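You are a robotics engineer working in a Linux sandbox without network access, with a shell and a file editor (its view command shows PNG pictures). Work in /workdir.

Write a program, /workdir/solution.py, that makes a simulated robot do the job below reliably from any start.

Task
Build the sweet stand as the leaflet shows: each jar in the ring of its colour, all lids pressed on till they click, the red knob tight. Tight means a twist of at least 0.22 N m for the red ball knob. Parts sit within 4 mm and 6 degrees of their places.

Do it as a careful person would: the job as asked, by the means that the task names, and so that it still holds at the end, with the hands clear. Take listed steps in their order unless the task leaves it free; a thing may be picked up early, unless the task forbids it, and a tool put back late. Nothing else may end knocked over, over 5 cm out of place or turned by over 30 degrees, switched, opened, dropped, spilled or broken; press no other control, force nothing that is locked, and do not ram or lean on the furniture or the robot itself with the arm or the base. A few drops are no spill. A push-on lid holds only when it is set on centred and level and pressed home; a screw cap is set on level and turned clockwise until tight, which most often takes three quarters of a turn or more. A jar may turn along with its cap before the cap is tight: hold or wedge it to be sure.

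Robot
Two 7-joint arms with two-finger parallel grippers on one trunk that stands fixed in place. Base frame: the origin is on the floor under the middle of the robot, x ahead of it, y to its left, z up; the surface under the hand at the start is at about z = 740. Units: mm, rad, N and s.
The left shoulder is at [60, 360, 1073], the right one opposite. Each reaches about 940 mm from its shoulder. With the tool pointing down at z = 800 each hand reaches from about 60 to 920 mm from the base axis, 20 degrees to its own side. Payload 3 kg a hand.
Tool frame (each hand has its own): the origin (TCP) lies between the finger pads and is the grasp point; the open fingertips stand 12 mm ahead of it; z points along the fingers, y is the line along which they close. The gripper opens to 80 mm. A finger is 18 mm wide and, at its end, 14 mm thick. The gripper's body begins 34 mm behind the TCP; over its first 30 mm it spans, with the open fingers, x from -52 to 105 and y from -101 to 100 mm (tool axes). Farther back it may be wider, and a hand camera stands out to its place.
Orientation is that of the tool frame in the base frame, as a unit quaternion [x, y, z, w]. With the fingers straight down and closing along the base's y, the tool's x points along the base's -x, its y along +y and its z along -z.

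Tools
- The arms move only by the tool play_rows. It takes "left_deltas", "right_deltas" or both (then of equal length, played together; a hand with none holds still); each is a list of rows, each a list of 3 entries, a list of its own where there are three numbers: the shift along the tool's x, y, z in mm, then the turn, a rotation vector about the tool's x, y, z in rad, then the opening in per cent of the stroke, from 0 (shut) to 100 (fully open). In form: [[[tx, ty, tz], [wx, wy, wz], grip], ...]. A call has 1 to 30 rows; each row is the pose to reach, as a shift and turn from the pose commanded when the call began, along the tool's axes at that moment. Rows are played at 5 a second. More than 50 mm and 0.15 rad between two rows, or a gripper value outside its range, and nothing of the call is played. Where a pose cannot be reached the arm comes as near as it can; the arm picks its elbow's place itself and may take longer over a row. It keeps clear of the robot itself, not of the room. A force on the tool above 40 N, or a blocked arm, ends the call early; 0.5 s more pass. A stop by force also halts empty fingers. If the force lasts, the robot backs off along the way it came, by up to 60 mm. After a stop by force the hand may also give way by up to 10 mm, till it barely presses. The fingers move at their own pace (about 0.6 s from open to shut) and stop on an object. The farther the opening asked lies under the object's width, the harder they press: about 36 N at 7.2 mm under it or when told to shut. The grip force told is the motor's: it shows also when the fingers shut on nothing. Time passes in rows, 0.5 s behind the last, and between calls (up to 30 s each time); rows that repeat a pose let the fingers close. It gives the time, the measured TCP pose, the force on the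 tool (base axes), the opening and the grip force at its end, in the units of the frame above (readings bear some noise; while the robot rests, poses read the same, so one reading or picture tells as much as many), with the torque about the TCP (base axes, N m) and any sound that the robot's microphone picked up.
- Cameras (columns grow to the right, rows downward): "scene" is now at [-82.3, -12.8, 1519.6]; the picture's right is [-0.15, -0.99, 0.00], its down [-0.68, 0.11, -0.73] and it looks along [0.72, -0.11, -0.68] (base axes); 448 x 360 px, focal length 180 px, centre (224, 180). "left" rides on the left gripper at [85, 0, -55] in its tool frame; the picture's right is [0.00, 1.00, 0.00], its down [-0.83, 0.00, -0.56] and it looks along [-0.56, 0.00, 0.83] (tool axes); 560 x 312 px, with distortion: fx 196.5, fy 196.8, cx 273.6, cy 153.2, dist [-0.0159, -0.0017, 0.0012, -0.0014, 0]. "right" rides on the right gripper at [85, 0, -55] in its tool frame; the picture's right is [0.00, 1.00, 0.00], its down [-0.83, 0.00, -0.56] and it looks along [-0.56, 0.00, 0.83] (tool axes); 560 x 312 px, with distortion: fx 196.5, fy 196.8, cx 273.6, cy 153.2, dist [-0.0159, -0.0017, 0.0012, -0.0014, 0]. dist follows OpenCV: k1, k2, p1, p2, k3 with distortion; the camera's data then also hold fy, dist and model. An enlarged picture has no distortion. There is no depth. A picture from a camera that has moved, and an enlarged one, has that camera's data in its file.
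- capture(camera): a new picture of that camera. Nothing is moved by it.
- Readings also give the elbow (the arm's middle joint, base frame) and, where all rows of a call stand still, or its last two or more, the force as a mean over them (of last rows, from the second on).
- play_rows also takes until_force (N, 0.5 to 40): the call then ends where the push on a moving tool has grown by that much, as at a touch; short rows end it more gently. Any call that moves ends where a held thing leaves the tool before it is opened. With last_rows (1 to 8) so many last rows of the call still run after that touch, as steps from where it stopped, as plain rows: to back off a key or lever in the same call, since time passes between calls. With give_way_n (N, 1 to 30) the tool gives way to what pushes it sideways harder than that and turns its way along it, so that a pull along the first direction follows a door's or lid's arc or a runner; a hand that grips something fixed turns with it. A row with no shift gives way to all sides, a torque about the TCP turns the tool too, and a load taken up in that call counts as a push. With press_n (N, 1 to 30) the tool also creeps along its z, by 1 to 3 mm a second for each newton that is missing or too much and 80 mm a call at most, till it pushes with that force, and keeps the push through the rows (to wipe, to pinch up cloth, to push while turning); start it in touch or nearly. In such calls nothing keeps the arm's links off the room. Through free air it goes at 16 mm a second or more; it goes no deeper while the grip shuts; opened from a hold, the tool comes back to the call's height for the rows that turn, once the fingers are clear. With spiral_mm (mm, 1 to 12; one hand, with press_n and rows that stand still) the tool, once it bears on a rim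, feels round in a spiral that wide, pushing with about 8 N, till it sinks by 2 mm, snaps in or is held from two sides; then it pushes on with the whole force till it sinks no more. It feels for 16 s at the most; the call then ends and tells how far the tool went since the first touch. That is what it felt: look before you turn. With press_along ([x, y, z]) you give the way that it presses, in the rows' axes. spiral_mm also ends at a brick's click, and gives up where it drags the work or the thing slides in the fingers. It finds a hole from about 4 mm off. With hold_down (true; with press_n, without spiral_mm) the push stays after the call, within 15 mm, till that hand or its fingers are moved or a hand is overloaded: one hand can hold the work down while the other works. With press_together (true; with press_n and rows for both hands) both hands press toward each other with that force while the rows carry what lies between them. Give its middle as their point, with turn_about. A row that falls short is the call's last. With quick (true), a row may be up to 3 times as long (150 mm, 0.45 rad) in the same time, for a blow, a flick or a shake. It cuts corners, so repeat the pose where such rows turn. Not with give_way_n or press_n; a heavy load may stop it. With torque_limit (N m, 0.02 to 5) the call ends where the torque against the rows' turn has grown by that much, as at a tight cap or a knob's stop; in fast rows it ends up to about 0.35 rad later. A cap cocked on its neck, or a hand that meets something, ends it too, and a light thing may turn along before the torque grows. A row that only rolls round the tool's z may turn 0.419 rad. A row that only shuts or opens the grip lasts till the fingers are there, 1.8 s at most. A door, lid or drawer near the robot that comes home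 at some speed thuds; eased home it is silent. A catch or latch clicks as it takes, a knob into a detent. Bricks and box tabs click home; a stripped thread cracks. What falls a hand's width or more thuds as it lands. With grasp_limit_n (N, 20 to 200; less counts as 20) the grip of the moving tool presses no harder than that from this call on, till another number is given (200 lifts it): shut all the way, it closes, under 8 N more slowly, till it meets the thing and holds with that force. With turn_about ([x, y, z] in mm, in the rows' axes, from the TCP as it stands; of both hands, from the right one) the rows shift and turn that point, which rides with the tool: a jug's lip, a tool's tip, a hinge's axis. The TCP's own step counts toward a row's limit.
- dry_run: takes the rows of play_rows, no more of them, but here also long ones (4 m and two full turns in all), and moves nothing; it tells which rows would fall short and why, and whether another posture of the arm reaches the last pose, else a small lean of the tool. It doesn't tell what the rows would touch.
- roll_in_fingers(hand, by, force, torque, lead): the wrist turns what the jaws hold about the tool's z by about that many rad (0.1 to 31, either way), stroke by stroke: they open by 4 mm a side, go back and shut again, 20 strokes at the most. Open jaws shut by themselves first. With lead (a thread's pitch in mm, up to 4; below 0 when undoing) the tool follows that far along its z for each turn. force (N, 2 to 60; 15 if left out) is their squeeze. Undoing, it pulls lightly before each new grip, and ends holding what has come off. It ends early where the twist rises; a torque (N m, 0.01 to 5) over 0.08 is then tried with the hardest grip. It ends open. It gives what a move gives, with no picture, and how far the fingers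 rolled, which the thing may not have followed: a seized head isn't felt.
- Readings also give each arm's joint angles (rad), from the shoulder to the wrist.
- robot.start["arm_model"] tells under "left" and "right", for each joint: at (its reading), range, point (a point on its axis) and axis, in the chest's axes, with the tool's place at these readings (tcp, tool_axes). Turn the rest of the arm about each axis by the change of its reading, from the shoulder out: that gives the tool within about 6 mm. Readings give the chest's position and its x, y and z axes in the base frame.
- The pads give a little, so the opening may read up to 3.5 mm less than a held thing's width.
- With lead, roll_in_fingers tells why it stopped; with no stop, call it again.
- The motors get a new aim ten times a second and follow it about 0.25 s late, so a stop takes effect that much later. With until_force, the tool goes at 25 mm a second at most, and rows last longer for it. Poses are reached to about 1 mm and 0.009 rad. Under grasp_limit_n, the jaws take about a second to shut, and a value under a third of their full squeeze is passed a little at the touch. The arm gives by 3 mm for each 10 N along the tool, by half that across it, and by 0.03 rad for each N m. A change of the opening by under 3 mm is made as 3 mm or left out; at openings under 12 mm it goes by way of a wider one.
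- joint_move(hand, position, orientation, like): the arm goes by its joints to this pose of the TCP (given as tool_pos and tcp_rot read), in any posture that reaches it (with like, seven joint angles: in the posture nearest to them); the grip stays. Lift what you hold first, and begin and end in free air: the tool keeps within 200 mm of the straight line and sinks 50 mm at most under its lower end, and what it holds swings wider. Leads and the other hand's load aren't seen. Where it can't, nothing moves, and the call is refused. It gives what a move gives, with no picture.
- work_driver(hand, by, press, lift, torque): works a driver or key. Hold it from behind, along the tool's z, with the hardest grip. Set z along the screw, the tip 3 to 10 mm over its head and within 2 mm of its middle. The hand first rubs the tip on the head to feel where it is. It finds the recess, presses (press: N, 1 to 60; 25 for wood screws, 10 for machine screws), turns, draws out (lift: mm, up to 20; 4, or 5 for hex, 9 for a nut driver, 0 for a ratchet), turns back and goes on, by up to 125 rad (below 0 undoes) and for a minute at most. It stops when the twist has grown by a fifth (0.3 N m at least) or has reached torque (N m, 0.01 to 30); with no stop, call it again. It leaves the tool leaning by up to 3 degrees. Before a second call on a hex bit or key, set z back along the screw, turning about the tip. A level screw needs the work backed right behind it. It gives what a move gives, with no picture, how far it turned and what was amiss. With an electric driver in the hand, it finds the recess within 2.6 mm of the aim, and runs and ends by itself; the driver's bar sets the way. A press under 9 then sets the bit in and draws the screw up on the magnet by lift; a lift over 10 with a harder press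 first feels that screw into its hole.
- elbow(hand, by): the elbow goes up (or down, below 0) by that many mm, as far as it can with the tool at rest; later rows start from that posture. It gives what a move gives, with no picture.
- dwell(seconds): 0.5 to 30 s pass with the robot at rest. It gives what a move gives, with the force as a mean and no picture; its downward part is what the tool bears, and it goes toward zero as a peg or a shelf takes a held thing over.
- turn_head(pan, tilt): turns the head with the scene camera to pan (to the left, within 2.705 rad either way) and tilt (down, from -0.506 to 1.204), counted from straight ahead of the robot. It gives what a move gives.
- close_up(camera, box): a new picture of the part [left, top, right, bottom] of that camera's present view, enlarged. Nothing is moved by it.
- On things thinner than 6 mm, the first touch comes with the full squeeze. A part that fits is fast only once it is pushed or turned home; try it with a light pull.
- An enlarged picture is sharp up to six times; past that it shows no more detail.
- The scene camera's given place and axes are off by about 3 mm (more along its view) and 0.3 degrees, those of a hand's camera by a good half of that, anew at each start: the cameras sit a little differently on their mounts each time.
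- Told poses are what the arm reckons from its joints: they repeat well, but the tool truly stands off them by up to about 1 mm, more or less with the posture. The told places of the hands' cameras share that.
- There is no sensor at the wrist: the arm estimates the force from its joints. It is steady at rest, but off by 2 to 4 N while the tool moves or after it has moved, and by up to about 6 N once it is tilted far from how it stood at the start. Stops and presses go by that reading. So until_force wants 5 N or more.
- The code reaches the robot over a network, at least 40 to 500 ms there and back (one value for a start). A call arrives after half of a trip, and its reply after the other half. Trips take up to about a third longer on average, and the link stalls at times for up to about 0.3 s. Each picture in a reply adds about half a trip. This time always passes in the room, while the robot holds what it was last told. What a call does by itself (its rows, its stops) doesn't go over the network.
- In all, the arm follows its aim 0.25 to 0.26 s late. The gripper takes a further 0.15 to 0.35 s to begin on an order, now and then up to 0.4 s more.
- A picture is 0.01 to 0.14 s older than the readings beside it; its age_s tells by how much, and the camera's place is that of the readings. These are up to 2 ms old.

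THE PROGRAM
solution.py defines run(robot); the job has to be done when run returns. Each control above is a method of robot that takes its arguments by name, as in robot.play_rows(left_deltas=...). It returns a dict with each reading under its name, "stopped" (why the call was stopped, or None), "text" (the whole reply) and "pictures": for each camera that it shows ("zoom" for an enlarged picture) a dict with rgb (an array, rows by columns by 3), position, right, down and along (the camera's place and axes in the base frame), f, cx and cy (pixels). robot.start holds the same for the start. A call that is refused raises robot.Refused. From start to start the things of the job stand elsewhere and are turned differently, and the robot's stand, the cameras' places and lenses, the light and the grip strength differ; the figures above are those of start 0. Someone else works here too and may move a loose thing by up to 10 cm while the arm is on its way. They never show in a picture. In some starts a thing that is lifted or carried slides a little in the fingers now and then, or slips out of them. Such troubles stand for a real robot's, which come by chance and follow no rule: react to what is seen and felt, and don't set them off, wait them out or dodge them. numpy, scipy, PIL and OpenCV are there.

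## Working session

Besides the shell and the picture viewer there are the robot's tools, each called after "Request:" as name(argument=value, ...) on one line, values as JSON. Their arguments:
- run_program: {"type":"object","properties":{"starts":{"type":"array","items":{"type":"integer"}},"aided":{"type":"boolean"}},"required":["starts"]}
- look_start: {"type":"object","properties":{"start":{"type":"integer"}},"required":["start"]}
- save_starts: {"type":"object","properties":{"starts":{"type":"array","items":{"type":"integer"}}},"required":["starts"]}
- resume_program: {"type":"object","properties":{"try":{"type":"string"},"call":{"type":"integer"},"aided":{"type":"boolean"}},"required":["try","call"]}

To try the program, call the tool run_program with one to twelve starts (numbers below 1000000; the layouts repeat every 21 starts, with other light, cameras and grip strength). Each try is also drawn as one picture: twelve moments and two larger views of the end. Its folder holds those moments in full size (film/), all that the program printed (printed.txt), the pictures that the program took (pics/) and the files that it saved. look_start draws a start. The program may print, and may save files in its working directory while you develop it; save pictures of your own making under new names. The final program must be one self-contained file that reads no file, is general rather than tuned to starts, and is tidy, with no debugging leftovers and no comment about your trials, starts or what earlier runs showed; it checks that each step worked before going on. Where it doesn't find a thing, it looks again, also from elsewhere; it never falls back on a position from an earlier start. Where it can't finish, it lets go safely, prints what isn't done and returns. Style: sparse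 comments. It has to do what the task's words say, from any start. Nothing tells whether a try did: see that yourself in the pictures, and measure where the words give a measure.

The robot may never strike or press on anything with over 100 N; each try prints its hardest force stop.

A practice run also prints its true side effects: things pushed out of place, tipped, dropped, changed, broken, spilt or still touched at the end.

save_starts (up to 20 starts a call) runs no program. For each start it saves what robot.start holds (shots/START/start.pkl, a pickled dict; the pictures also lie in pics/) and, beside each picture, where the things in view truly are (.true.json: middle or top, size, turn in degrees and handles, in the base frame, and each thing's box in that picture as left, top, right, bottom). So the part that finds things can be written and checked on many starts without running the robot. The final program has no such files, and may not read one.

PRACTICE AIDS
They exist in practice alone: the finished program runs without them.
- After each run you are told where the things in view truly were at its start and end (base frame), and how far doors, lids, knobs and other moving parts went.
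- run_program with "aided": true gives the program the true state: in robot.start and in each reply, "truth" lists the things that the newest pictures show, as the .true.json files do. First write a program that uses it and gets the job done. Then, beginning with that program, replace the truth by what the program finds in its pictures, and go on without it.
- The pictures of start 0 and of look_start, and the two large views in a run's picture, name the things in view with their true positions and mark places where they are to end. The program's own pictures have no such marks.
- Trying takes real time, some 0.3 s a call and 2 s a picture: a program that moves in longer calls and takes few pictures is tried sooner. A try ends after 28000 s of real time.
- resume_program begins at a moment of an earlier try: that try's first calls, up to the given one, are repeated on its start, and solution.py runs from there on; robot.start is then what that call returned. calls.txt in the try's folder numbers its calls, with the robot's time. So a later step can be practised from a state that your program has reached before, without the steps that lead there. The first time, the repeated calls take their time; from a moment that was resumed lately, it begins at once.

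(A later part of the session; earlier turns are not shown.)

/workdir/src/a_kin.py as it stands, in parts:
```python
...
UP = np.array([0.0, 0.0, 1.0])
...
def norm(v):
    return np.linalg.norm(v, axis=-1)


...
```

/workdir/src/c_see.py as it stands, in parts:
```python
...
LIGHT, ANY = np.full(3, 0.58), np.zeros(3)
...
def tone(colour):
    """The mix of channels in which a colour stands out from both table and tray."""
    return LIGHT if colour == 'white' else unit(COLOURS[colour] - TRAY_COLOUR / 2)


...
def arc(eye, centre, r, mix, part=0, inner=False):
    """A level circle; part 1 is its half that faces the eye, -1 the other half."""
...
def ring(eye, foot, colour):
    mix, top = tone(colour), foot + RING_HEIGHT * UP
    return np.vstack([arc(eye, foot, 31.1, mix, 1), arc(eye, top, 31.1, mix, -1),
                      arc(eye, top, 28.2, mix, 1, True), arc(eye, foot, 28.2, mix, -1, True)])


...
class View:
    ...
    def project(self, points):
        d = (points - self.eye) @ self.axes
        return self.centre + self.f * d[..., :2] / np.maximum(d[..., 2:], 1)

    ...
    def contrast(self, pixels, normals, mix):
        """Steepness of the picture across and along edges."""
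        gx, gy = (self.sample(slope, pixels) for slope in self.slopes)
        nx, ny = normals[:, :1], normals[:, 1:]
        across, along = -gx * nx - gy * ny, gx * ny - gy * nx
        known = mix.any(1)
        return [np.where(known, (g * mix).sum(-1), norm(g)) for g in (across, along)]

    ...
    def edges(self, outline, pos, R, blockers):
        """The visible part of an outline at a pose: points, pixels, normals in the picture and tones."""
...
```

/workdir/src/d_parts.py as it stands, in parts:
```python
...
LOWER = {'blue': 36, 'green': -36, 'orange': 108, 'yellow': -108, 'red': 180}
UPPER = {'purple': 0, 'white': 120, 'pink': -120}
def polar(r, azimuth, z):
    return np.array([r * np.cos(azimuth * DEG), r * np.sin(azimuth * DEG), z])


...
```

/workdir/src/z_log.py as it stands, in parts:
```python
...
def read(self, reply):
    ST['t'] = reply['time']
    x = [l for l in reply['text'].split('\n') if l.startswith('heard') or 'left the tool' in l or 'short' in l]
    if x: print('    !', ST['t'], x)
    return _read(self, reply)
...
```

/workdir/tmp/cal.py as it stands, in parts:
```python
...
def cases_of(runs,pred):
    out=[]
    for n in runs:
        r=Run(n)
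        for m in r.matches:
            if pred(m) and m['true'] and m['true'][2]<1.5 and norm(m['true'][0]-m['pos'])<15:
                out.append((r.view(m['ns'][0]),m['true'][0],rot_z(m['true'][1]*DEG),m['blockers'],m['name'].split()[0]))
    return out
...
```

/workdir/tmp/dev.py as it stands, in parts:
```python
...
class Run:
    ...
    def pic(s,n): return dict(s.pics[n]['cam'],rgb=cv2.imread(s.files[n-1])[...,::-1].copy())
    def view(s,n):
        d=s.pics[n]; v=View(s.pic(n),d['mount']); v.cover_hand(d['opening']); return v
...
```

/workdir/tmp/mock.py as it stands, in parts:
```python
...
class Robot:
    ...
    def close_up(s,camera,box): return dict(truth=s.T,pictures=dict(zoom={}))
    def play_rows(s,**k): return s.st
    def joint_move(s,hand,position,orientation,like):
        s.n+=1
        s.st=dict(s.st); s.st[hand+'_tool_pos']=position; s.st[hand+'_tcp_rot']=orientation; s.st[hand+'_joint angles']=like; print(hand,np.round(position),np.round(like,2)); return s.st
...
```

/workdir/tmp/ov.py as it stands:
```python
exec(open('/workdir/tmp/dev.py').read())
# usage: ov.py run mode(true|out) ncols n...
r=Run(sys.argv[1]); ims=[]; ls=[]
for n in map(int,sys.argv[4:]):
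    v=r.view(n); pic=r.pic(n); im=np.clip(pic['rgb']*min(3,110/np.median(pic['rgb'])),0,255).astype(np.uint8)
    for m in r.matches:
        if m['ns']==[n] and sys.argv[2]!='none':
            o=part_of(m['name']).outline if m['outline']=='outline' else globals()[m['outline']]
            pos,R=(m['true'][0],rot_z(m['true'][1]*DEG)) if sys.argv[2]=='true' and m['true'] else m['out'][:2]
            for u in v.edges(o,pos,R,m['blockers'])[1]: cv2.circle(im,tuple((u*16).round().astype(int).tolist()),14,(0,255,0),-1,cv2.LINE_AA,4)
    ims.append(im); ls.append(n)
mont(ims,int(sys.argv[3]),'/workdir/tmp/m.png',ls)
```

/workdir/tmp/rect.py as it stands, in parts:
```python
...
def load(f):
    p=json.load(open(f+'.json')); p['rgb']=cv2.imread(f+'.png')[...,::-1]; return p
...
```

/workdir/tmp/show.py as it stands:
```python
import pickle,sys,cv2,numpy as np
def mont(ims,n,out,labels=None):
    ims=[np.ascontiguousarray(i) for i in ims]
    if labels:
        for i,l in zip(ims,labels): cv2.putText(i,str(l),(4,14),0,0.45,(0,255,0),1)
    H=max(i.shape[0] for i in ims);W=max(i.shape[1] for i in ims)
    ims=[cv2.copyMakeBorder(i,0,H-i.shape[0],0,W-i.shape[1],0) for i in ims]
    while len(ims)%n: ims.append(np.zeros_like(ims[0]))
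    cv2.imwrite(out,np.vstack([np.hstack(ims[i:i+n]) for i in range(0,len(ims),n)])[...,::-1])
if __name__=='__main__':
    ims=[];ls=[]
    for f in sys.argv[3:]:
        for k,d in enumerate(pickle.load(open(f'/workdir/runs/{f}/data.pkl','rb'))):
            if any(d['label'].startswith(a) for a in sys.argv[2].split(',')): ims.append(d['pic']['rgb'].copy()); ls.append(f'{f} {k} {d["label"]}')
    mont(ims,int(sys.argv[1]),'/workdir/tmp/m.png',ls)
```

```bash
cd /workdir && grep -n -B14 -A3 "roll_in" runs/012_start7/calls.txt | head -50; grep -n -B14 "knob touch" runs/012_start7/printed.txt | cut -c1-200; python3 - <<'E'
import json
for s in (0,4):
    for t in json.load(open(f'/workdir/shots/{s}/pics/000_scene.true.json')):
        if 'tray' in t['name'] or 'knob' in t['name']: print(t)
E
```

```text
369-369 638.9 s joint_move
370-370 639.0 s close_up
371-371 640.0 s joint_move
372-372 642.0 s play_rows
373-373 644.4 s play_rows
374-374 647.0 s play_rows
375-375 649.3 s joint_move
376-376 650.7 s joint_move
377-377 650.9 s close_up
378-378 652.1 s joint_move
379-379 652.2 s close_up
380-380 653.2 s joint_move
381-381 655.6 s play_rows
382-382 655.8 s close_up
383:383 708.6 s roll_in_fingers
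384-384 708.8 s close_up
385:385 765.6 s roll_in_fingers
386-386 765.8 s close_up
387:387 818.9 s roll_in_fingers
388-388 819.0 s close_up
389-389 820.4 s play_rows
390-390 821.8 s play_rows
194-  [647] take ('right', 'knob', 32.2) cpu 0.3
195-    #88 check_hold knob share 0.43 moved [0.1 0.  0.1] tilt 0.0 
196-    #88 check_hold knob share 0.16 moved [-0.1 -0.  -0.2] tilt 0.0 
197-    #88 check_hold knob share 0.00 moved [0.1 0.  0.1] tilt 0.0 
198-    #88 check_hold knob share 0.04 moved [0. 0. 0.] tilt 0.0 
199-    #88 find_rod base share 0.70 moved [-5.5 -3.7  0. ] tilt 0.0 err [-6.2 -3.3  0. ] prior [-0.7  0.4  0. ] yaw -4.0
200-      CHEAT
201-    #89 check_hold knob share 0.48 moved [0.1 0.  0.2] tilt 0.6 
202-    #89 check_hold knob share 0.07 moved [-0.1 -0.  -0. ] tilt 0.6 
203-    #89 check_hold knob share 0.03 moved [ 0. -0. -0.] tilt 0.6 
204-    #89 check_hold knob share 0.00 moved [-0. -0. -0.] tilt 0.6 
205-    #89 find_rod base share 0.00 moved [0. 0. 0.] tilt 0.0 err [0. 0. 0.] prior [0. 0. 0.] yaw -4.0
206-      CHEAT
207-  [656] sink 999 7.6 force [ 0.6 -1.1  1.2] cpu 0.0
208:knob touch -2.3647350832879965 [ 0.6 -1.1  1.2]Traceback (most recent call last):
  File "<stdin>", line 4, in <module>
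TypeError: string indices must be integers, not 'str'
```

```bash
cd /workdir && export OPENBLAS_NUM_THREADS=1; python3 - <<'E'
exec(open('/workdir/tmp/dev.py').read())
for n in ('012_start7','012_start4','012_start9','012_start2','012_start1'):
    r=Run(n)
    print(n,[(k,d['by'][-2:],d['held']) for k,d in r.pics.items() if any(b in('screw_knob','over_rod') for b in d['by']) or d['held']=='knob' or any(m['name']=='knob' and m['ns']==[k] for m in r.matches)])
E
```

```text
012_start7 [(62, ['inspect', 'look'], None), (69, ['line_up', 'look'], 'long sleeve'), (70, ['line_up', 'look'], 'long sleeve'), (72, ['inspect', 'look'], None), (75, ['line_up', 'look'], 'upper tier'), (76, ['line_up', 'look'], 'upper tier'), (80, ['line_up', 'look'], 'short sleeve'), (81, ['line_up', 'look'], 'short sleeve'), (83, ['take', 'look'], None), (84, ['take', 'look'], None), (85, ['height_over', 'look'], 'knob'), (86, ['take', 'look'], None), (87, ['take', 'look'], None), (88, ['line_up', 'look'], 'knob'), (89, ['line_up', 'look'], 'knob'), (90, ['screw_knob', 'look'], 'knob'), (91, ['screw_knob', 'look'], 'knob'), (92, ['screw_knob', 'look'], 'knob'), (93, ['screw_knob', 'look'], 'knob'), (94, ['inspect', 'look'], None)]
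012_start4 [(76, ['inspect', 'look'], None), (92, ['inspect', 'look'], None), (96, ['line_up', 'look'], 'long sleeve'), (97, ['line_up', 'look'], 'long sleeve'), (99, ['inspect', 'look'], None), (102, ['line_up', 'look'], 'upper tier'), (103, ['line_up', 'look'], 'upper tier'), (110, ['line_up', 'look'], 'short sleeve'), (111, ['line_up', 'look'], 'short sleeve'), (116, ['take', 'look'], None), (117, ['take', 'look'], None), (118, ['height_over', 'look'], 'knob'), (119, ['take', 'look'], None), (120, ['take', 'look'], None), (121, ['line_up', 'look'], 'knob'), (122, ['line_up', 'look'], 'knob'), (123, ['screw_knob', 'look'], 'knob'), (124, ['screw_knob', 'look'], 'knob'), (125, ['screw_knob', 'look'], 'knob'), (126, ['screw_knob', 'look'], 'knob'), (127, ['inspect', 'look'], None)]
012_start9 [(73, ['inspect', 'look'], None), (80, ['line_up', 'look'], 'long sleeve'), (81, ['line_up', 'look'], 'long sleeve'), (83, ['inspect', 'look'], None), (86, ['line_up', 'look'], 'upper tier'), (87, ['line_up', 'look'], 'upper tier'), (98, ['line_up', 'look'], 'short sleeve'), (99, ['line_up', 'look'], 'short sleeve'), (104, ['take', 'look'], None), (105, ['take', 'look'], None), (106, ['height_over', 'look'], 'knob'), (107, ['take', 'look'], None), (108, ['take', 'look'], None), (109, ['line_up', 'look'], 'knob'), (110, ['line_up', 'look'], 'knob'), (111, ['screw_knob', 'look'], 'knob'), (112, ['screw_knob', 'look'], 'knob'), (113, ['screw_knob', 'look'], 'knob'), (114, ['screw_knob', 'look'], 'knob'), (115, ['inspect', 'look'], None)]
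012_start2 [(76, ['inspect', 'look'], None), (93, ['inspect', 'look'], None), (97, ['line_up', 'look'], 'long sleeve'), (98, ['line_up', 'look'], 'long sleeve'), (100, ['inspect', 'look'], None), (103, ['line_up', 'look'], 'upper tier'), (104, ['line_up', 'look'], 'upper tier'), (108, ['line_up', 'look'], 'short sleeve'), (109, ['line_up', 'look'], 'short sleeve'), (114, ['take', 'look'], None), (115, ['take', 'look'], None), (116, ['height_over', 'look'], 'knob'), (117, ['take', 'look'], None), (118, ['take', 'look'], None), (119, ['line_up', 'look'], 'knob'), (120, ['line_up', 'look'], 'knob'), (121, ['screw_knob', 'look'], 'knob'), (122, ['screw_knob', 'look'], 'knob'), (123, ['screw_knob', 'look'], 'knob'), (124, ['screw_knob', 'look'], 'knob'), (125, ['inspect', 'look'], None)]
012_start1 [(62, ['inspect', 'look'], None), (69, ['line_up', 'look'], 'long sleeve'), (70, ['line_up', 'look'], 'long sleeve'), (76, ['inspect', 'look'], None), (79, ['line_up', 'look'], 'upper tier'), (80, ['line_up', 'look'], 'upper tier'), (91, ['line_up', 'look'], 'short sleeve'), (92, ['line_up', 'look'], 'short sleeve'), (99, ['take', 'look'], None), (100, ['take', 'look'], None), (101, ['height_over', 'look'], 'knob'), (102, ['take', 'look'], None), (103, ['take', 'look'], None), (104, ['line_up', 'look'], 'knob'), (105, ['line_up', 'look'], 'knob'), (106, ['screw_knob', 'look'], 'knob'), (107, ['screw_knob', 'look'], 'knob'), (108, ['screw_knob', 'look'], 'knob'), (109, ['screw_knob', 'look'], 'knob'), (110, ['inspect', 'look'], None)]
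```

```bash
cd /workdir && export OPENBLAS_NUM_THREADS=1; python3 tmp/ov.py 012_start7 out 3 62 72 80 81 83 84 88 89 90 91 93 94; python3 -c "
import json
d=json.load(open('/workdir/shots/4/pics/000_scene.true.json')); print(type(d), list(d)[:5]); 
for t in d[list(d)[-1]] if isinstance(d[list(d)[-1]],list) else []: print(t['name'], t.get('size'))
"
```

```text
<class 'dict'> ['time_s', 'things']
sweet stand base [224.0, 224.0, 269.0]
red sweet jar [54.0, 54.0, 75.0]
yellow sweet jar [54.0, 54.0, 75.0]
green sweet jar [54.0, 54.0, 75.0]
blue sweet jar [54.0, 54.0, 75.0]
orange sweet jar [54.0, 54.0, 75.0]
pink sweet jar [54.0, 54.0, 75.0]
purple sweet jar [54.0, 54.0, 75.0]
white sweet jar [54.0, 54.0, 75.0]
long spacer sleeve [20.0, 20.0, 125.0]
short spacer sleeve [20.0, 20.0, 60.0]
upper tier [172.0, 172.0, 40.0]
jar lid [51.0, 51.0, 28.0]
jar lid [51.0, 51.0, 28.0]
jar lid [51.0, 51.0, 28.0]
jar lid [51.0, 51.0, 28.0]
```

View /workdir/tmp/m.png

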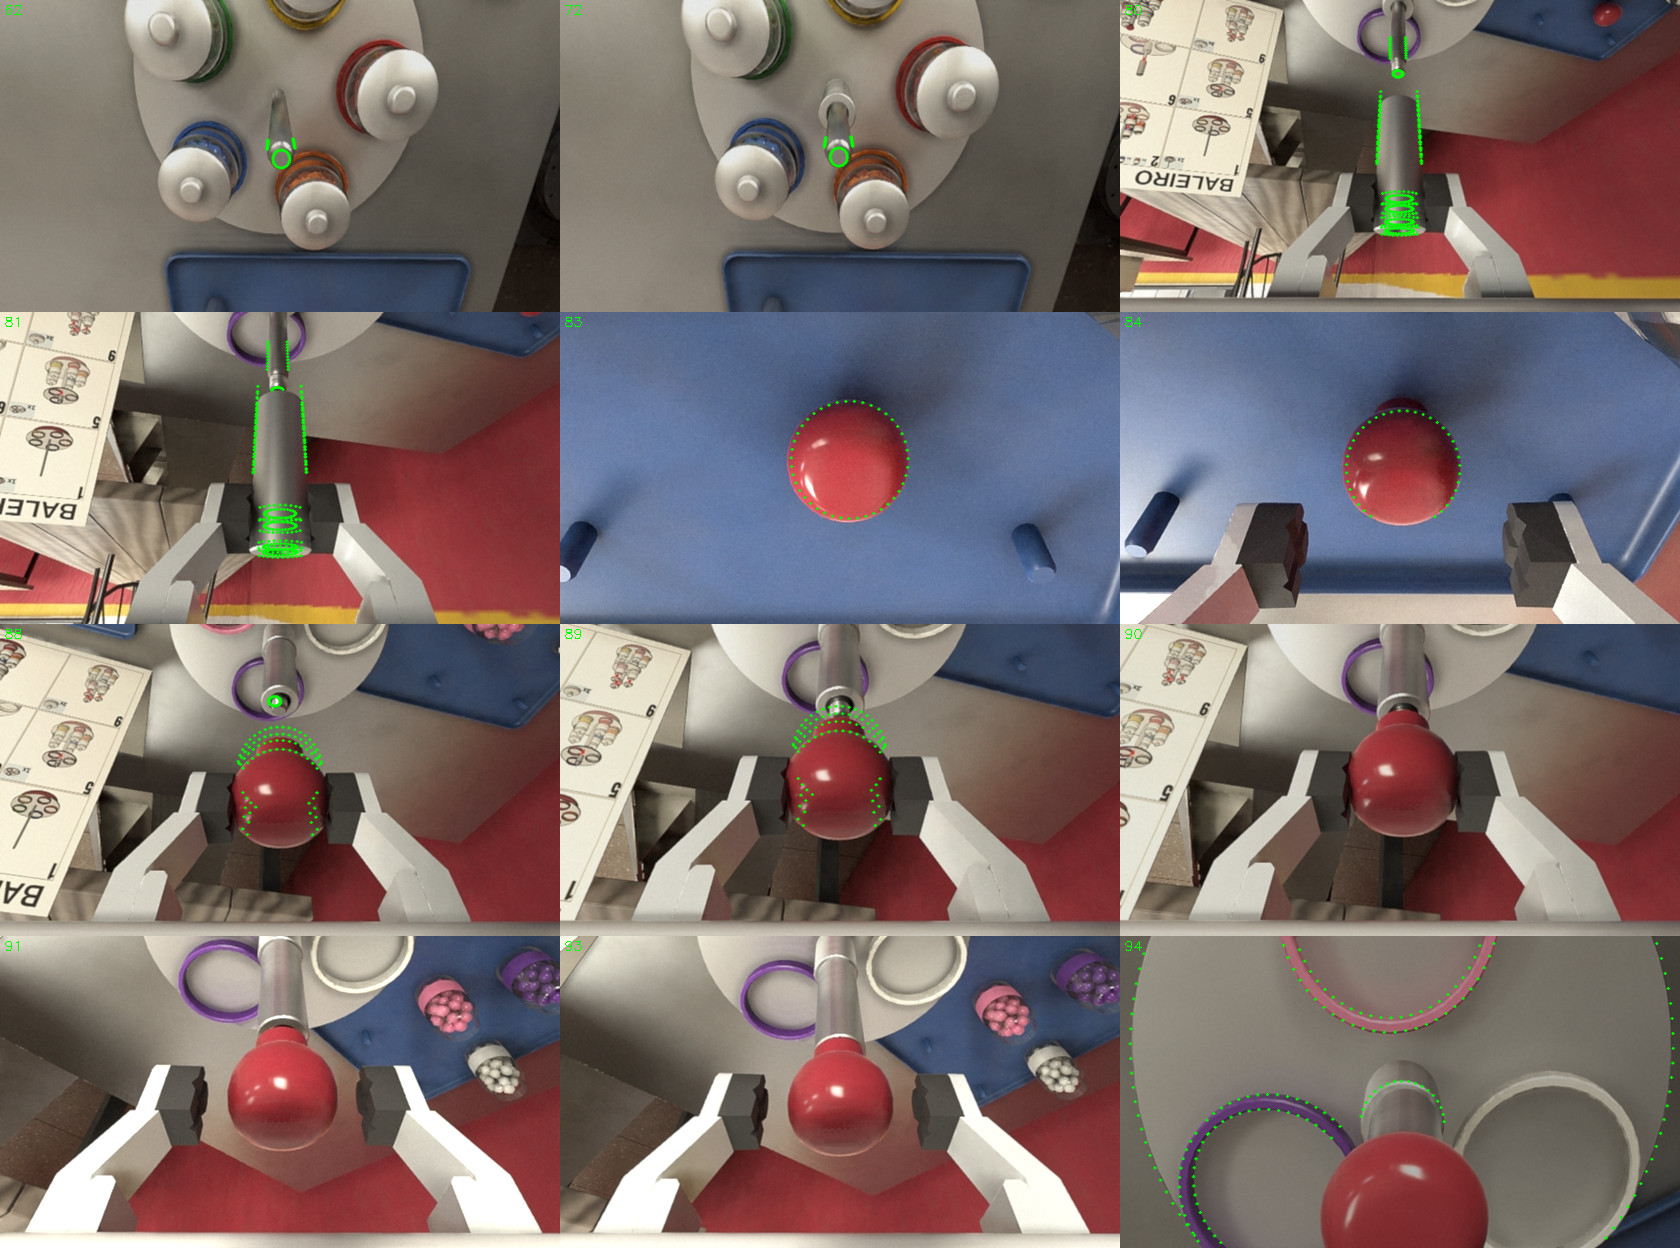

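```bash
cd /workdir && export OPENBLAS_NUM_THREADS=1; cat > tmp/cal2.py <<'E'
__name__='x'
exec(open('/workdir/tmp/cal.py').read())
runs=['011_start0']+[f'012_start{s}' for s in (1,2,4,7,9)]
def rings(rad,table,part,inner,skip=()):
    return lambda eye,r,z,c: np.vstack([arc(eye,polar(rad,a,z),r,tone(k),part,inner) for k,a in table.items() if k not in skip])
# ring radius/z: treat by own jacobian (radial about ring centre) -> do by grid search instead
def score(cases,fn):
    s=0;n=0
    for v,pos,R,bl,col in cases:
        p,u,nn,mix=v.edges(fn,pos,R,bl)
        if len(p): s+=v.contrast(u,nn,mix)[0].clip(0,.06).sum(); n+=len(p)
    return s/max(n,1)
def grid(cases,name,mk,rs,zs):
    S=np.array([[score(cases,mk(r,z)) for z in zs] for r in rs]); i,j=np.unravel_index(S.argmax(),S.shape)
    print(name,'best r %.2f z %.2f score %.4f'%(rs[i],zs[j],S.max()),' ridge',[(round(zs[k],1),round(rs[S[:,k].argmax()],1),round(S[:,k].max()*1e3)) for k in range(0,len(zs),2)])
C=cases_of(runs,lambda m:m['name']=='base' and m['by']=='locate')[::2]; print(len(C))
for nm,part,inner,r0,z0 in (('outer near',1,False,31.1,36),('outer far',-1,False,31.1,44),('inner near',1,True,28.2,44),('inner far',-1,True,28.2,36)):
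    grid(C,nm,lambda r,z:(lambda eye:rings(76,LOWER,part,inner)(eye,r,z,None)),r0+np.arange(-1.5,1.6,.3),z0+np.arange(-4,4.1,1))
for part in (1,-1): grid(C,f'rim {part}',lambda r,z:(lambda eye:arc(eye,z*UP,r,ANY,part)),112+np.arange(-2,2.1,.5),np.arange(28,39,1.))
C=cases_of(runs,lambda m:m['name']=='upper tier' and m['by'] in('locate',))[::2]; print(len(C))
for nm,part,inner,r0,z0 in (('outer near',1,False,31.1,5),('outer far',-1,False,31.1,13),('inner near',1,True,28.2,13),('inner far',-1,True,28.2,5)):
    grid(C,nm,lambda r,z:(lambda eye:rings(52,UPPER,part,inner,('white',))(eye,r,z,None)),r0+np.arange(-1.5,1.6,.3),z0+np.arange(-4,4.1,1))
for part in (1,-1): grid(C,f'rim {part}',lambda r,z:(lambda eye:arc(eye,z*UP,r,ANY,part)),86+np.arange(-2,2.1,.5),np.arange(-2,9,1.))
E
time python3 tmp/cal2.py
```

```text
30
outer near best r 30.80 z 37.00 score 0.0538  ridge [(np.float64(32.0), np.float64(29.6), 44), (np.float64(34.0), np.float64(29.6), 51), (np.float64(36.0), np.float64(30.2), 53), (np.float64(38.0), np.float64(31.1), 54), (np.float64(40.0), np.float64(31.7), 53)]
outer far best r 31.40 z 44.00 score 0.0570  ridge [(np.float64(40.0), np.float64(32.6), 51), (np.float64(42.0), np.float64(32.0), 56), (np.float64(44.0), np.float64(31.4), 57), (np.float64(46.0), np.float64(30.5), 56), (np.float64(48.0), np.float64(29.6), 53)]
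inner near best r 27.30 z 44.00 score 0.0554  ridge [(np.float64(40.0), np.float64(26.7), 50), (np.float64(42.0), np.float64(26.7), 55), (np.float64(44.0), np.float64(27.3), 55), (np.float64(46.0), np.float64(28.2), 53), (np.float64(48.0), np.float64(28.8), 47)]
inner far best r 27.60 z 39.00 score 0.0552  ridge [(np.float64(32.0), np.float64(29.7), 33), (np.float64(34.0), np.float64(29.1), 43), (np.float64(36.0), np.float64(28.5), 51), (np.float64(38.0), np.float64(27.9), 55), (np.float64(40.0), np.float64(27.0), 54)]
rim 1 best r 111.50 z 33.00 score 0.0586  ridge [(np.float64(28.0), np.float64(110.5), 56), (np.float64(30.0), np.float64(111.0), 58), (np.float64(32.0), np.float64(111.5), 58), (np.float64(34.0), np.float64(111.5), 58), (np.float64(36.0), np.float64(112.0), 59), (np.float64(38.0), np.float64(112.0), 58)]
rim -1 best r 111.50 z 36.00 score 0.0560  ridge [(np.float64(28.0), np.float64(114.0), 39), (np.float64(30.0), np.float64(113.5), 43), (np.float64(32.0), np.float64(113.5), 49), (np.float64(34.0), np.float64(112.0), 55), (np.float64(36.0), np.float64(111.5), 56), (np.float64(38.0), np.float64(111.0), 55)]
24
outer near best r 30.80 z 6.00 score 0.0438  ridge [(np.float64(1.0), np.float64(30.2), 32), (np.float64(3.0), np.float64(30.5), 36), (np.float64(5.0), np.float64(30.8), 42), (np.float64(7.0), np.float64(31.1), 44), (np.float64(9.0), np.float64(31.4), 39)]
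outer far best r 31.10 z 14.00 score 0.0444  ridge [(np.float64(9.0), np.float64(32.0), 36), (np.float64(11.0), np.float64(31.7), 41), (np.float64(13.0), np.float64(31.1), 44), (np.float64(15.0), np.float64(30.8), 44), (np.float64(17.0), np.float64(30.2), 42)]
inner near best r 27.60 z 13.00 score 0.0433  ridge [(np.float64(9.0), np.float64(26.7), 33), (np.float64(11.0), np.float64(27.0), 39), (np.float64(13.0), np.float64(27.6), 43), (np.float64(15.0), np.float64(28.2), 41), (np.float64(17.0), np.float64(28.5), 32)]
inner far best r 27.60 z 7.00 score 0.0405  ridge [(np.float64(1.0), np.float64(29.1), 28), (np.float64(3.0), np.float64(28.5), 33), (np.float64(5.0), np.float64(28.2), 38), (np.float64(7.0), np.float64(27.6), 40), (np.float64(9.0), np.float64(27.3), 38)]Traceback (most recent call last):
  File "/workdir/tmp/cal2.py", line 23, in <module>
    for part in (1,-1): grid(C,f'rim {part}',lambda r,z:(lambda eye:arc(eye,z*UP,r,ANY,part)),86+np.arange(-2,2.1,.5),np.arange(-2,9,1.))
                        ~~~~^^^^^^^^^^^^^^^^^^^^^^^^^^^^^^^^^^^^^^^^^^^^^^^^^^^^^^^^^^^^^^^^^^^^^^^^^^^^^^^^^^^^^^^^^^^^^^^^^^^^^^^^^^^^^
  File "/workdir/tmp/cal2.py", line 14, in grid
    S=np.array([[score(cases,mk(r,z)) for z in zs] for r in rs]); i,j=np.unravel_index(S.argmax(),S.shape)
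                 ~~~~~^^^^^^^^^^^^^^^
  File "/workdir/tmp/cal2.py", line 10, in score
    p,u,nn,mix=v.edges(fn,pos,R,bl)
               ~~~~~~~^^^^^^^^^^^^^
  File "/workdir/src/c_see.py", line 127, in edges
    seen = (self.sample(self.free, pixels) > 0.9) & ~hidden(points, self.eye, blockers)
            ~~~~~~~~~~~^^^^^^^^^^^^^^^^^^^
  File "/workdir/src/c_see.py", line 105, in sample
    grid = pixels.astype(np.float32).reshape(-1, pixels.shape[-2], 2)
ValueError: cannot reshape array of size 0 into shape (0,2)

real	2m5.927s
user	2m1.954s
sys	0m3.837s
```

```bash
cd /workdir && export OPENBLAS_NUM_THREADS=1; python3 - <<'E'
import re
s=open('src/c_see.py').read()
s=s.replace("""    return np.vstack([arc(eye, foot, 31.1, mix, 1), arc(eye, top, 31.1, mix, -1),
                      arc(eye, top, 28.2, mix, 1, True), arc(eye, foot, 28.2, mix, -1, True)])""",
"""    return np.vstack([arc(eye, foot + UP, 30.8, mix, 1), arc(eye, top, 31.3, mix, -1),
                      arc(eye, top, 27.5, mix, 1, True), arc(eye, foot + 2.5 * UP, 27.6, mix, -1, True)])""")
open('src/c_see.py','w').write(s)
E
cat > tmp/v1.py <<'E'
exec(open('/workdir/tmp/dev.py').read())
ims=[];ls=[]
for n in ['012_start7','012_start4','012_start9','012_start2']:
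    r=Run(n)
    for m in r.matches:
        if m['by']=='find_rod' and m['true']:
            v=r.view(m['ns'][0]); pic=r.pic(m['ns'][0]); tip=m['true'][0]+269*UP; c=v.project(tip)
            sc=v.f/((tip-v.eye)@v.axes[:,2]); k=9/sc
            M=np.array([[k,0,140-k*c[0]],[0,k,180-k*c[1]]])
            im=cv2.warpAffine(pic['rgb'],M,(280,280),flags=cv2.INTER_CUBIC); im=np.clip(im*min(3,110/np.median(pic['rgb'])),0,255).astype(np.uint8)
            for rr,z in ((2.8,269),(4,262),(5,261)):
                for u in v.project(m['true'][0]+arc(UP,z*UP,rr,ANY)[::3,0]): cv2.circle(im,tuple(((M@np.r_[u,1])*16).round().astype(int).tolist()),14,(0,255,0),-1,cv2.LINE_AA,4)
            ims.append(im); ls.append(f"{n[-1]}:{m['ns'][0]} {np.round((m['out'][0]-m['true'][0])[:2],1)}")
mont(ims,6,'/workdir/tmp/m.png',ls)
E
python3 tmp/v1.py
```

```text
(no output)
```

View /workdir/tmp/m.png

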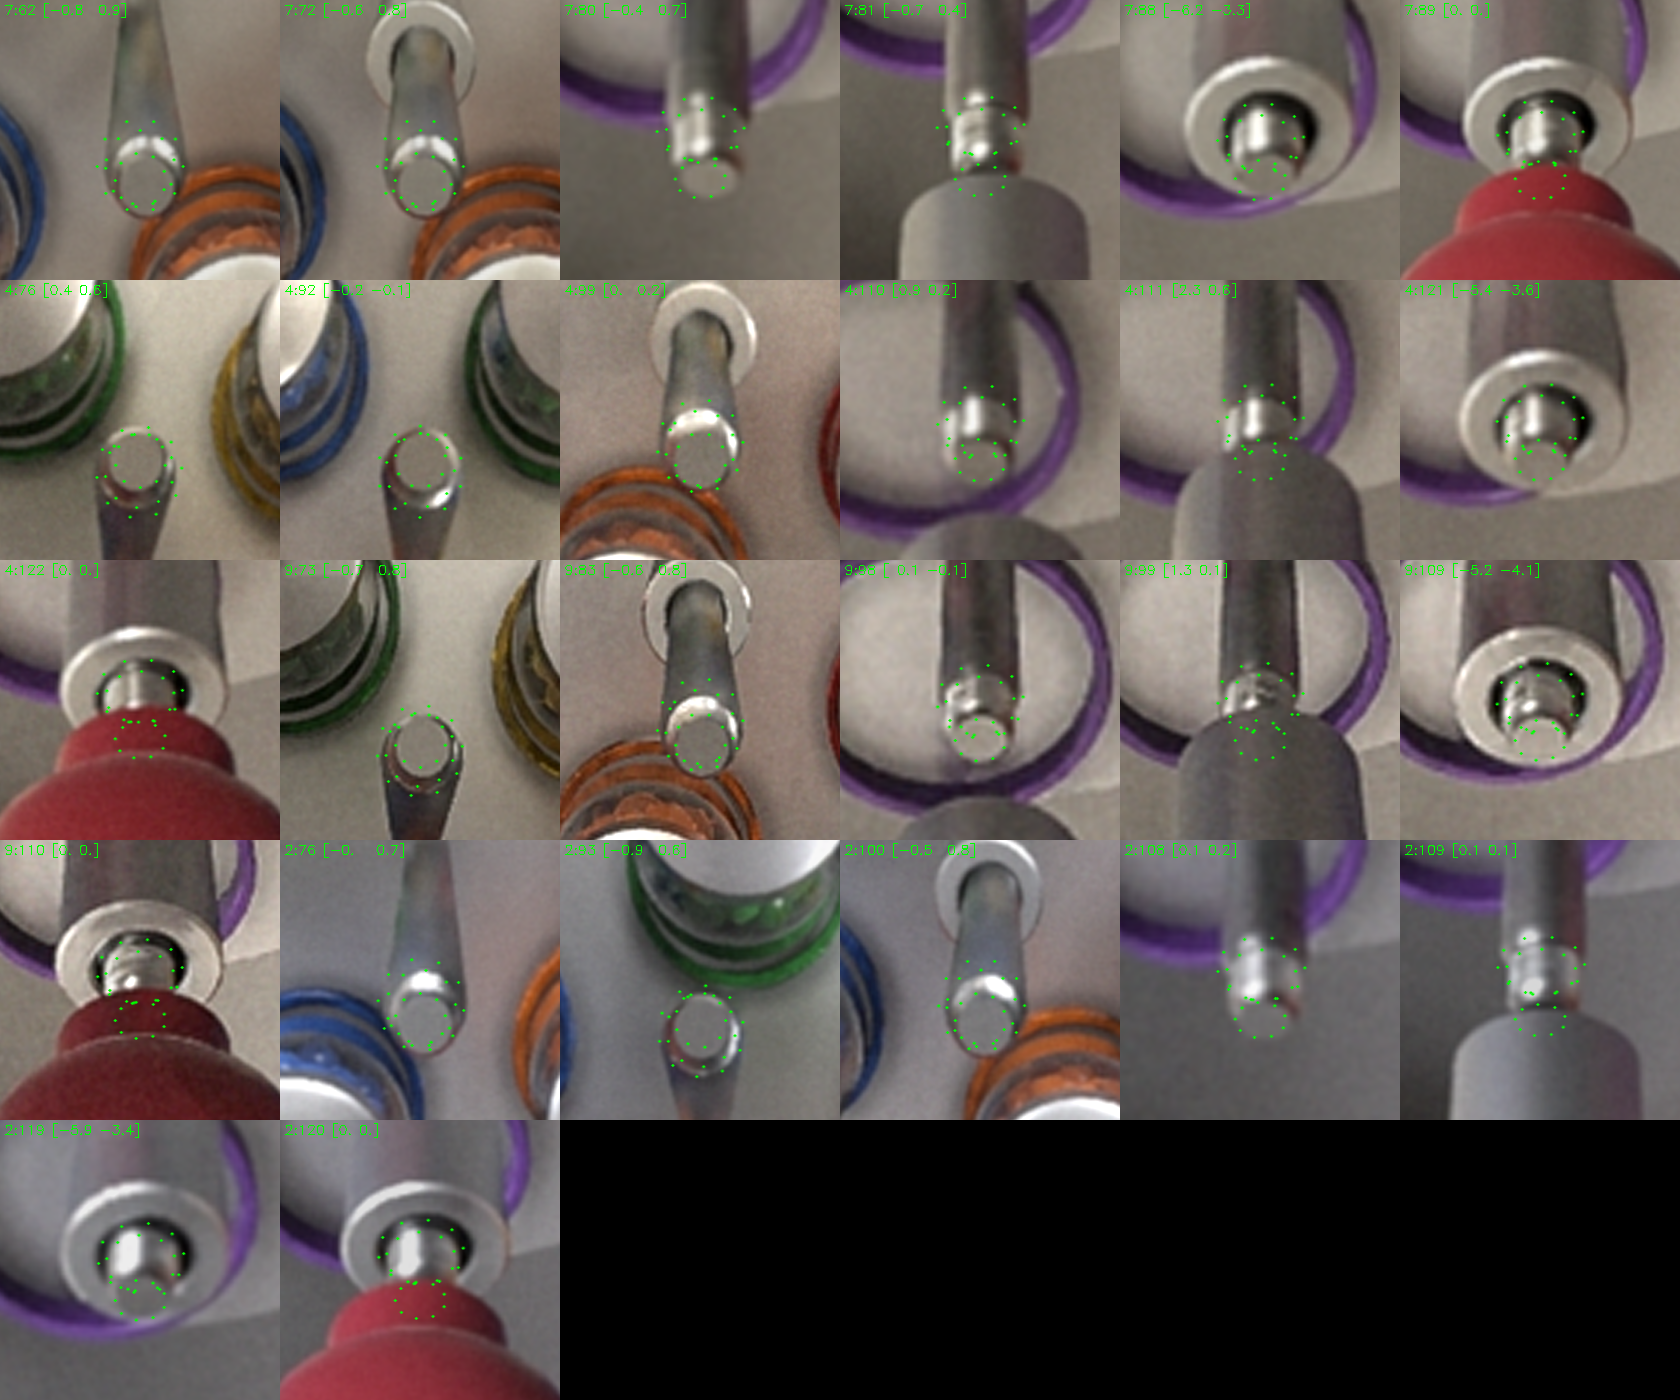

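```bash
cd /workdir && cat > solution.py <<'E'
import numpy as np
from scipy.spatial.transform import Rotation
np.set_printoptions(precision=2, suppress=True)
def run(robot):
    S = robot.start
    st = dict(r=S)
    def R(): return Rotation.from_quat(st['r']['right_tcp_rot']).as_matrix()
    def P(): return np.array(st['r']['right_tool_pos'])
    def show(tag):
        r = st['r']; print(tag, r['time'], P(), 'F', r['right_wrist_force'], 'T', r['right_wrist_torque'], 'q7', r['right_joint angles'][6], 'op', r['right_opening'], [l for l in r['text'].split('\n') if not l.startswith(('left_', 'right_', 'chest', 'head', 'time'))])
    def slide(d, step, **o):
        n = int(np.clip(np.ceil(np.linalg.norm(d) / step), 1, 30))
        st['r'] = robot.play_rows(right_deltas=[[(R().T @ d * k / n).tolist(), [0, 0, 0], 0] for k in range(1, n + 1)], **o)
    def jump(p, RR): st['r'] = robot.joint_move(hand='right', position=list(p), orientation=Rotation.from_matrix(RR).as_quat().tolist(), like=st['r']['right_joint angles'])
    show('start'); print(sorted(S)); p0, R0 = P(), R()
    R0 = R0 @ Rotation.from_rotvec([0, 0, -2.0 - st['r']['right_joint angles'][6]]).as_matrix()
    for off in (6, 4.5, 3.5, 2.5, 1.5, 0):
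        jump(p0 + [-off, 0, 0], R0); show(f'over {off}')
        slide(np.array([0, 0, -16.]), 1.2, until_force=6); show('touch')
        st['r'] = robot.play_rows(right_deltas=[[[0, 0, 0], [0, 0, 0.15 * k], 0] for k in range(1, 21)], press_n=5, torque_limit=0.3); show('turned')
        robot.close_up(camera='right', box=[190, 120, 360, 250])
        slide(np.array([0, 0, 6.]), 0.4, until_force=6); show('pulled')
        if st['r']['stopped']: break
        slide(np.array([0, 0, p0[2] - P()[2]]), 3)
    robot.close_up(camera='right', box=[190, 120, 360, 250])
E
```

```text
(no output)
```

Request:
resume_program(try="012_start7", call=380)

```text
start 7: the program ran to its end; ended at 664 s after 6 calls; force stops 1, the hardest at 40 N; side effects: ss short is still touched; ss knob is still touched; picture: runs/013_start7/film.png
truly, at the start (base frame, mm): sweet stand base middle [757.0, -191.0, 874.0], turned -86.0 degrees; red sweet jar middle [717.0, 147.0, 781.0], turned 107.0 degrees; yellow sweet jar middle [560.0, -94.0, 777.0], turned -6.0 degrees; green sweet jar middle [716.0, -5.0, 781.0], turned 12.0 degrees; blue sweet jar middle [591.0, 203.0, 781.0], turned 9.0 degrees; orange sweet jar middle [606.0, -4.0, 781.0], turned 88.0 degrees; pink sweet jar middle [716.0, 71.0, 781.0], turned -175.0 degrees; purple sweet jar middle [621.0, 103.0, 781.0], turned 99.0 degrees; white sweet jar middle [718.0, 223.0, 781.0], turned 175.0 degrees; long spacer sleeve middle [828.0, 222.0, 806.0], turned 0.0 degrees; short spacer sleeve middle [826.0, 17.0, 774.0], turned 123.0 degrees; upper tier middle [778.0, -571.0, 764.0], turned -91.0 degrees; jar lid middle [581.0, -286.0, 754.0], turned 22.0 degrees; jar lid middle [680.0, -398.0,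 758.0], turned -1.0 degrees; jar lid middle [760.0, -400.0, 758.0], turned -1.0 degrees; jar lid middle [840.0, -402.0, 758.0], turned -1.0 degrees
truly, at the end (base frame, mm): sweet stand base middle [757.0, -191.0, 874.0], turned -86.0 degrees; red sweet jar middle [682.0, -196.0, 813.0], turned 67.0 degrees; yellow sweet jar middle [739.0, -263.0, 813.0], turned 4.0 degrees; green sweet jar middle [822.0, -230.0, 814.0], turned 47.0 degrees; blue sweet jar middle [816.0, -141.0, 814.0], turned 159.0 degrees; orange sweet jar middle [730.0, -120.0, 814.0], turned 33.0 degrees; pink sweet jar middle [716.0, 71.0, 781.0], turned -175.0 degrees; purple sweet jar middle [621.0, 103.0, 781.0], turned 99.0 degrees; white sweet jar middle [718.0, 223.0, 781.0], turned 175.0 degrees; long spacer sleeve middle [757.0, -190.0, 838.0], turned 9.0 degrees; short spacer sleeve middle [757.0, -191.0, 971.0], turned 144.0 degrees; upper tier middle [757.0, -190.0, 921.0], turned -86.0 degrees; jar lid middle [581.0, -286.0, 754.0], turned 22.0 degrees; jar lid middle [739.0, -263.0, 856.0], turned -6.0 degrees; jar lid middle [822.0, -230.0, 856.0], turned 38.0 degrees; jar lid middle [816.0, -141.0, 856.0], turned -82.0 degrees
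start 653.2 [ 757.6 -190.2 1042.6] F [0.9, 0.6, 1.2] T [0.02, 0.26, 0.09] q7 -0.037 op 32.2 []
['arm_model', 'chest axes', 'chest position', 'head pan, tilt', 'left_elbow', 'left_finger_force', 'left_joint angles', 'left_opening', 'left_tcp_rot', 'left_tool_pos', 'left_wrist_force', 'left_wrist_torque', 'pictures', 'right_elbow', 'right_finger_force', 'right_joint angles', 'right_opening', 'right_tcp_rot', 'right_tool_pos', 'right_wrist_force', 'right_wrist_torque', 'stopped', 'text', 'time']
over 6 654.9 [ 744.9 -171.4 1021. ] F [-0.4, -2.0, 0.8] T [0.19, -0.04, -0.03] q7 -0.145 op 32.2 ['stops so far: 1, the hardest at 40 N', 'stopped (right hand): the force on the tool passed its limit at 40 N (the readings are from after the stop); the commanded pose is now the measured one']
touch 656.4 [ 744.8 -171.9 1021. ] F [0.1, -1.3, -0.4] T [0.13, 0.0, -0.04] q7 -0.145 op 32.2 ["right joints allow a turn about the tool's z of: [2.443, -3.665]", 'stops so far: 1, the hardest at 40 N', "stopped in row 4 (right hand): the force on the tool changed by as much as was asked; the commanded pose now lies on the row's line, as far along as the tool got"]
turned 662.1 [ 745.7 -166.9  997.4] F [0.3, 3.1, -1.8] T [-0.03, 0.18, 0.12] q7 1.997 op 32.2 ["right joints allow a turn about the tool's z of: [0.0, -6.109]", 'stops so far: 1, the hardest at 40 N', 'stopped in row 18 (right hand): the torque grew by the amount asked; the commanded pose is now the measured one']
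pulled 663.3 [ 746.4 -167.2  998.6] F [2.3, 2.4, -2.0] T [-0.1, 0.32, 0.05] q7 2.089 op 32.2 ["right joints allow a turn about the tool's z of: [0.0, -6.109]", 'stops so far: 1, the hardest at 40 N', "stopped in row 1 (right hand): the force on the tool changed by as much as was asked; the commanded pose now lies on the row's line, as far along as the tool got"]
```

```bash
cd /workdir && python3 - <<'E'
s=open('solution.py').read()
s=s.replace("""        jump(p0 + [-off, 0, 0], R0); show(f'over {off}')""","""        a = Rotation.from_matrix(R().T @ R0).as_rotvec()[2]
        if a > 0.5: a -= 2 * np.pi
        st['r'] = robot.play_rows(right_deltas=[[[0, 0, 0], [0, 0, a * k / 10], 0] for k in range(1, 11)]); show('back')
        jump(p0 + [-off, 0, 0], R0); show(f'over {off}')""").replace("; print(sorted(S))","")
open('solution.py','w').write(s)
E
```

```text
(no output)
```

Request:
resume_program(try="012_start7", call=380)

```text
start 7: the program ran to its end; ended at 700 s after 21 calls; force stops 0; side effects: ss knob is still touched; picture: runs/014_start7/film.png
truly, at the start (base frame, mm): sweet stand base middle [757.0, -191.0, 874.0], turned -86.0 degrees; red sweet jar middle [717.0, 147.0, 781.0], turned 107.0 degrees; yellow sweet jar middle [560.0, -94.0, 777.0], turned -6.0 degrees; green sweet jar middle [716.0, -5.0, 781.0], turned 12.0 degrees; blue sweet jar middle [591.0, 203.0, 781.0], turned 9.0 degrees; orange sweet jar middle [606.0, -4.0, 781.0], turned 88.0 degrees; pink sweet jar middle [716.0, 71.0, 781.0], turned -175.0 degrees; purple sweet jar middle [621.0, 103.0, 781.0], turned 99.0 degrees; white sweet jar middle [718.0, 223.0, 781.0], turned 175.0 degrees; long spacer sleeve middle [828.0, 222.0, 806.0],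 turned 0.0 degrees; short spacer sleeve middle [826.0, 17.0, 774.0], turned 123.0 degrees; upper tier middle [778.0, -571.0, 764.0], turned -91.0 degrees; jar lid middle [581.0, -286.0, 754.0], turned 22.0 degrees; jar lid middle [680.0, -398.0, 758.0], turned -1.0 degrees; jar lid middle [760.0, -400.0, 758.0], turned -1.0 degrees; jar lid middle [840.0, -402.0, 758.0], turned -1.0 degrees
truly, at the end (base frame, mm): sweet stand base middle [756.0, -191.0, 874.0], turned -86.0 degrees; red sweet jar middle [681.0, -196.0, 813.0], turned 66.0 degrees; yellow sweet jar middle [739.0, -263.0, 813.0], turned 3.0 degrees; blue sweet jar middle [816.0, -142.0, 813.0], turned 154.0 degrees; orange sweet jar middle [727.0, -120.0, 813.0], turned 33.0 degrees; pink sweet jar middle [716.0, 71.0, 781.0], turned -175.0 degrees; purple sweet jar middle [621.0, 103.0, 781.0], turned 99.0 degrees; white sweet jar middle [718.0, 223.0, 781.0], turned 175.0 degrees; short spacer sleeve middle [756.0, -191.0, 971.0], turned 123.0 degrees; upper tier middle [756.0, -191.0, 921.0], turned -86.0 degrees; jar lid middle [581.0, -286.0, 754.0], turned 22.0 degrees; jar lid middle [739.0, -263.0, 856.0], turned -6.0 degrees; jar lid middle [816.0, -142.0, 856.0], turned -87.0 degrees; jar lid middle [598.0, -472.0, 758.0], turned -1.0 degrees; jar lid middle [596.0, -548.0, 758.0], turned -1.0 degrees; jar lid middle [727.0, -120.0, 856.0], turned -92.0 degrees
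2]", "stopped in row 10 (right hand): the force on the tool changed by as much as was asked; the commanded pose now lies on the row's line, as far along as the tool got"]
turned 664.2 [ 751.4 -189.6 1035.5] F [1.5, 0.3, 5.2] T [-0.03, 0.23, -0.03] q7 0.965 op 32.2 ["right joints allow a turn about the tool's z of: [1.222, -4.887]"]
pulled 668.1 [ 751.7 -189.7 1038.8] F [1.6, 0.1, -0.1] T [-0.08, 0.25, -0.12] q7 0.962 op 32.2 ["right joints allow a turn about the tool's z of: [1.222, -4.887]"]
back 671.8 [ 751.8 -189.9 1042.6] F [1.7, -0.4, 0.0] T [-0.02, 0.23, 0.04] q7 -1.888 op 32.2 ["right joints allow a turn about the tool's z of: [4.189, -1.92]"]
over 4.5 672.7 [ 753.  -189.6 1042.4] F [0.1, 0.2, -0.3] T [-0.14, 0.0, 0.09] q7 -1.897 op 32.2 []
touch 675.5 [ 753.1 -189.7 1035.5] F [1.4, -0.8, 0.6] T [0.04, 0.12, 0.2] q7 -1.897 op 32.2 ["right joints allow a turn about the tool's z of: [4.189, -1.92]", "stopped in row 11 (right hand): the force on the tool changed by as much as was asked; the commanded pose now lies on the row's line, as far along as the tool got"]
turned 680.2 [ 752.8 -189.4 1035.5] F [0.6, -0.6, 3.4] T [-0.03, -0.03, -0.01] q7 0.969 op 32.2 ["right joints allow a turn about the tool's z of: [1.222, -4.887]"]
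pulled 684.1 [ 752.6 -189.7 1039.1] F [0.4, 0.3, -1.0] T [-0.12, -0.07, -0.09] q7 0.965 op 32.2 ["right joints allow a turn about the tool's z of: [1.222, -4.887]"]
back 687.9 [ 753.  -189.9 1042.8] F [0.3, -1.0, -0.1] T [-0.04, 0.04, 0.09] q7 -1.885 op 32.2 ["right joints allow a turn about the tool's z of: [4.189, -1.92]"]
over 3.5 688.8 [ 753.9 -190.1 1042.3] F [0.8, 0.8, -0.1] T [-0.28, 0.17, 0.06] q7 -1.897 op 32.2 []
touch 691.7 [ 754.  -189.8 1035.6] F [2.0, 0.7, -0.7] T [-0.22, 0.29, 0.21] q7 -1.895 op 32.2 ["right joints allow a turn about the tool's z of: [4.189, -1.92]", "stopped in row 11 (right hand): the force on the tool changed by as much as was asked; the commanded pose now lies on the row's line, as far along as the tool got"]
turned 696.4 [ 757.1 -191.6 1034.2] F [12.0, -2.4, 3.5] T [-0.01, 0.11, -0.03] q7 0.977 op 32.2 ["right joints allow a turn about the tool's z of: [1.222, -4.887]"]
pulled 699.4 [ 757.4 -191.6 1034.1] F [2.8, -0.1, -1.1] T [-0.05, 0.24, -0.05] q7 0.977 op 32.2 ["right joints allow a turn about the tool's z of: [1.222, -4.887]", "stopped in row 11 (right hand): the force on the tool changed by as much as was asked; the commanded pose now lies on the row's line, as far along as the tool got"]
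```

```bash
cd /workdir && cat > solution.py <<'E'
import numpy as np
from scipy.spatial.transform import Rotation
np.set_printoptions(precision=2, suppress=True)
def run(robot):
    st = dict(r=robot.start)
    def R(): return Rotation.from_quat(st['r']['right_tcp_rot']).as_matrix()
    R0 = R()
    def show(tag):
        r = st['r']; print(tag, '%.3f' % Rotation.from_matrix(R0.T @ R()).as_rotvec()[2], r['right_wrist_torque'][2], r['right_finger_force'], *[l for l in r['text'].split('\n') if not l.startswith(('left_', 'right', 'chest', 'head', 'time'))], end=' | ')
    def turn(a, g): st['r'] = robot.play_rows(right_deltas=[[[0, 0, 0], [0, 0, a], g]] * 3)
    for k in range(3): turn(-0.1, 63); 
    show('free-')
    for k in range(4): turn(0.03, 63); show('free+')
    turn(0, 0); turn(0, 0); show('shut'); print()
    robot.close_up(camera='right', box=[160, 90, 390, 250])
    for k in range(45): turn(0.03, 0); show('')
    robot.close_up(camera='right', box=[160, 90, 390, 250])
    turn(0, 63); show('open')
E
```

```text
(no output)
```

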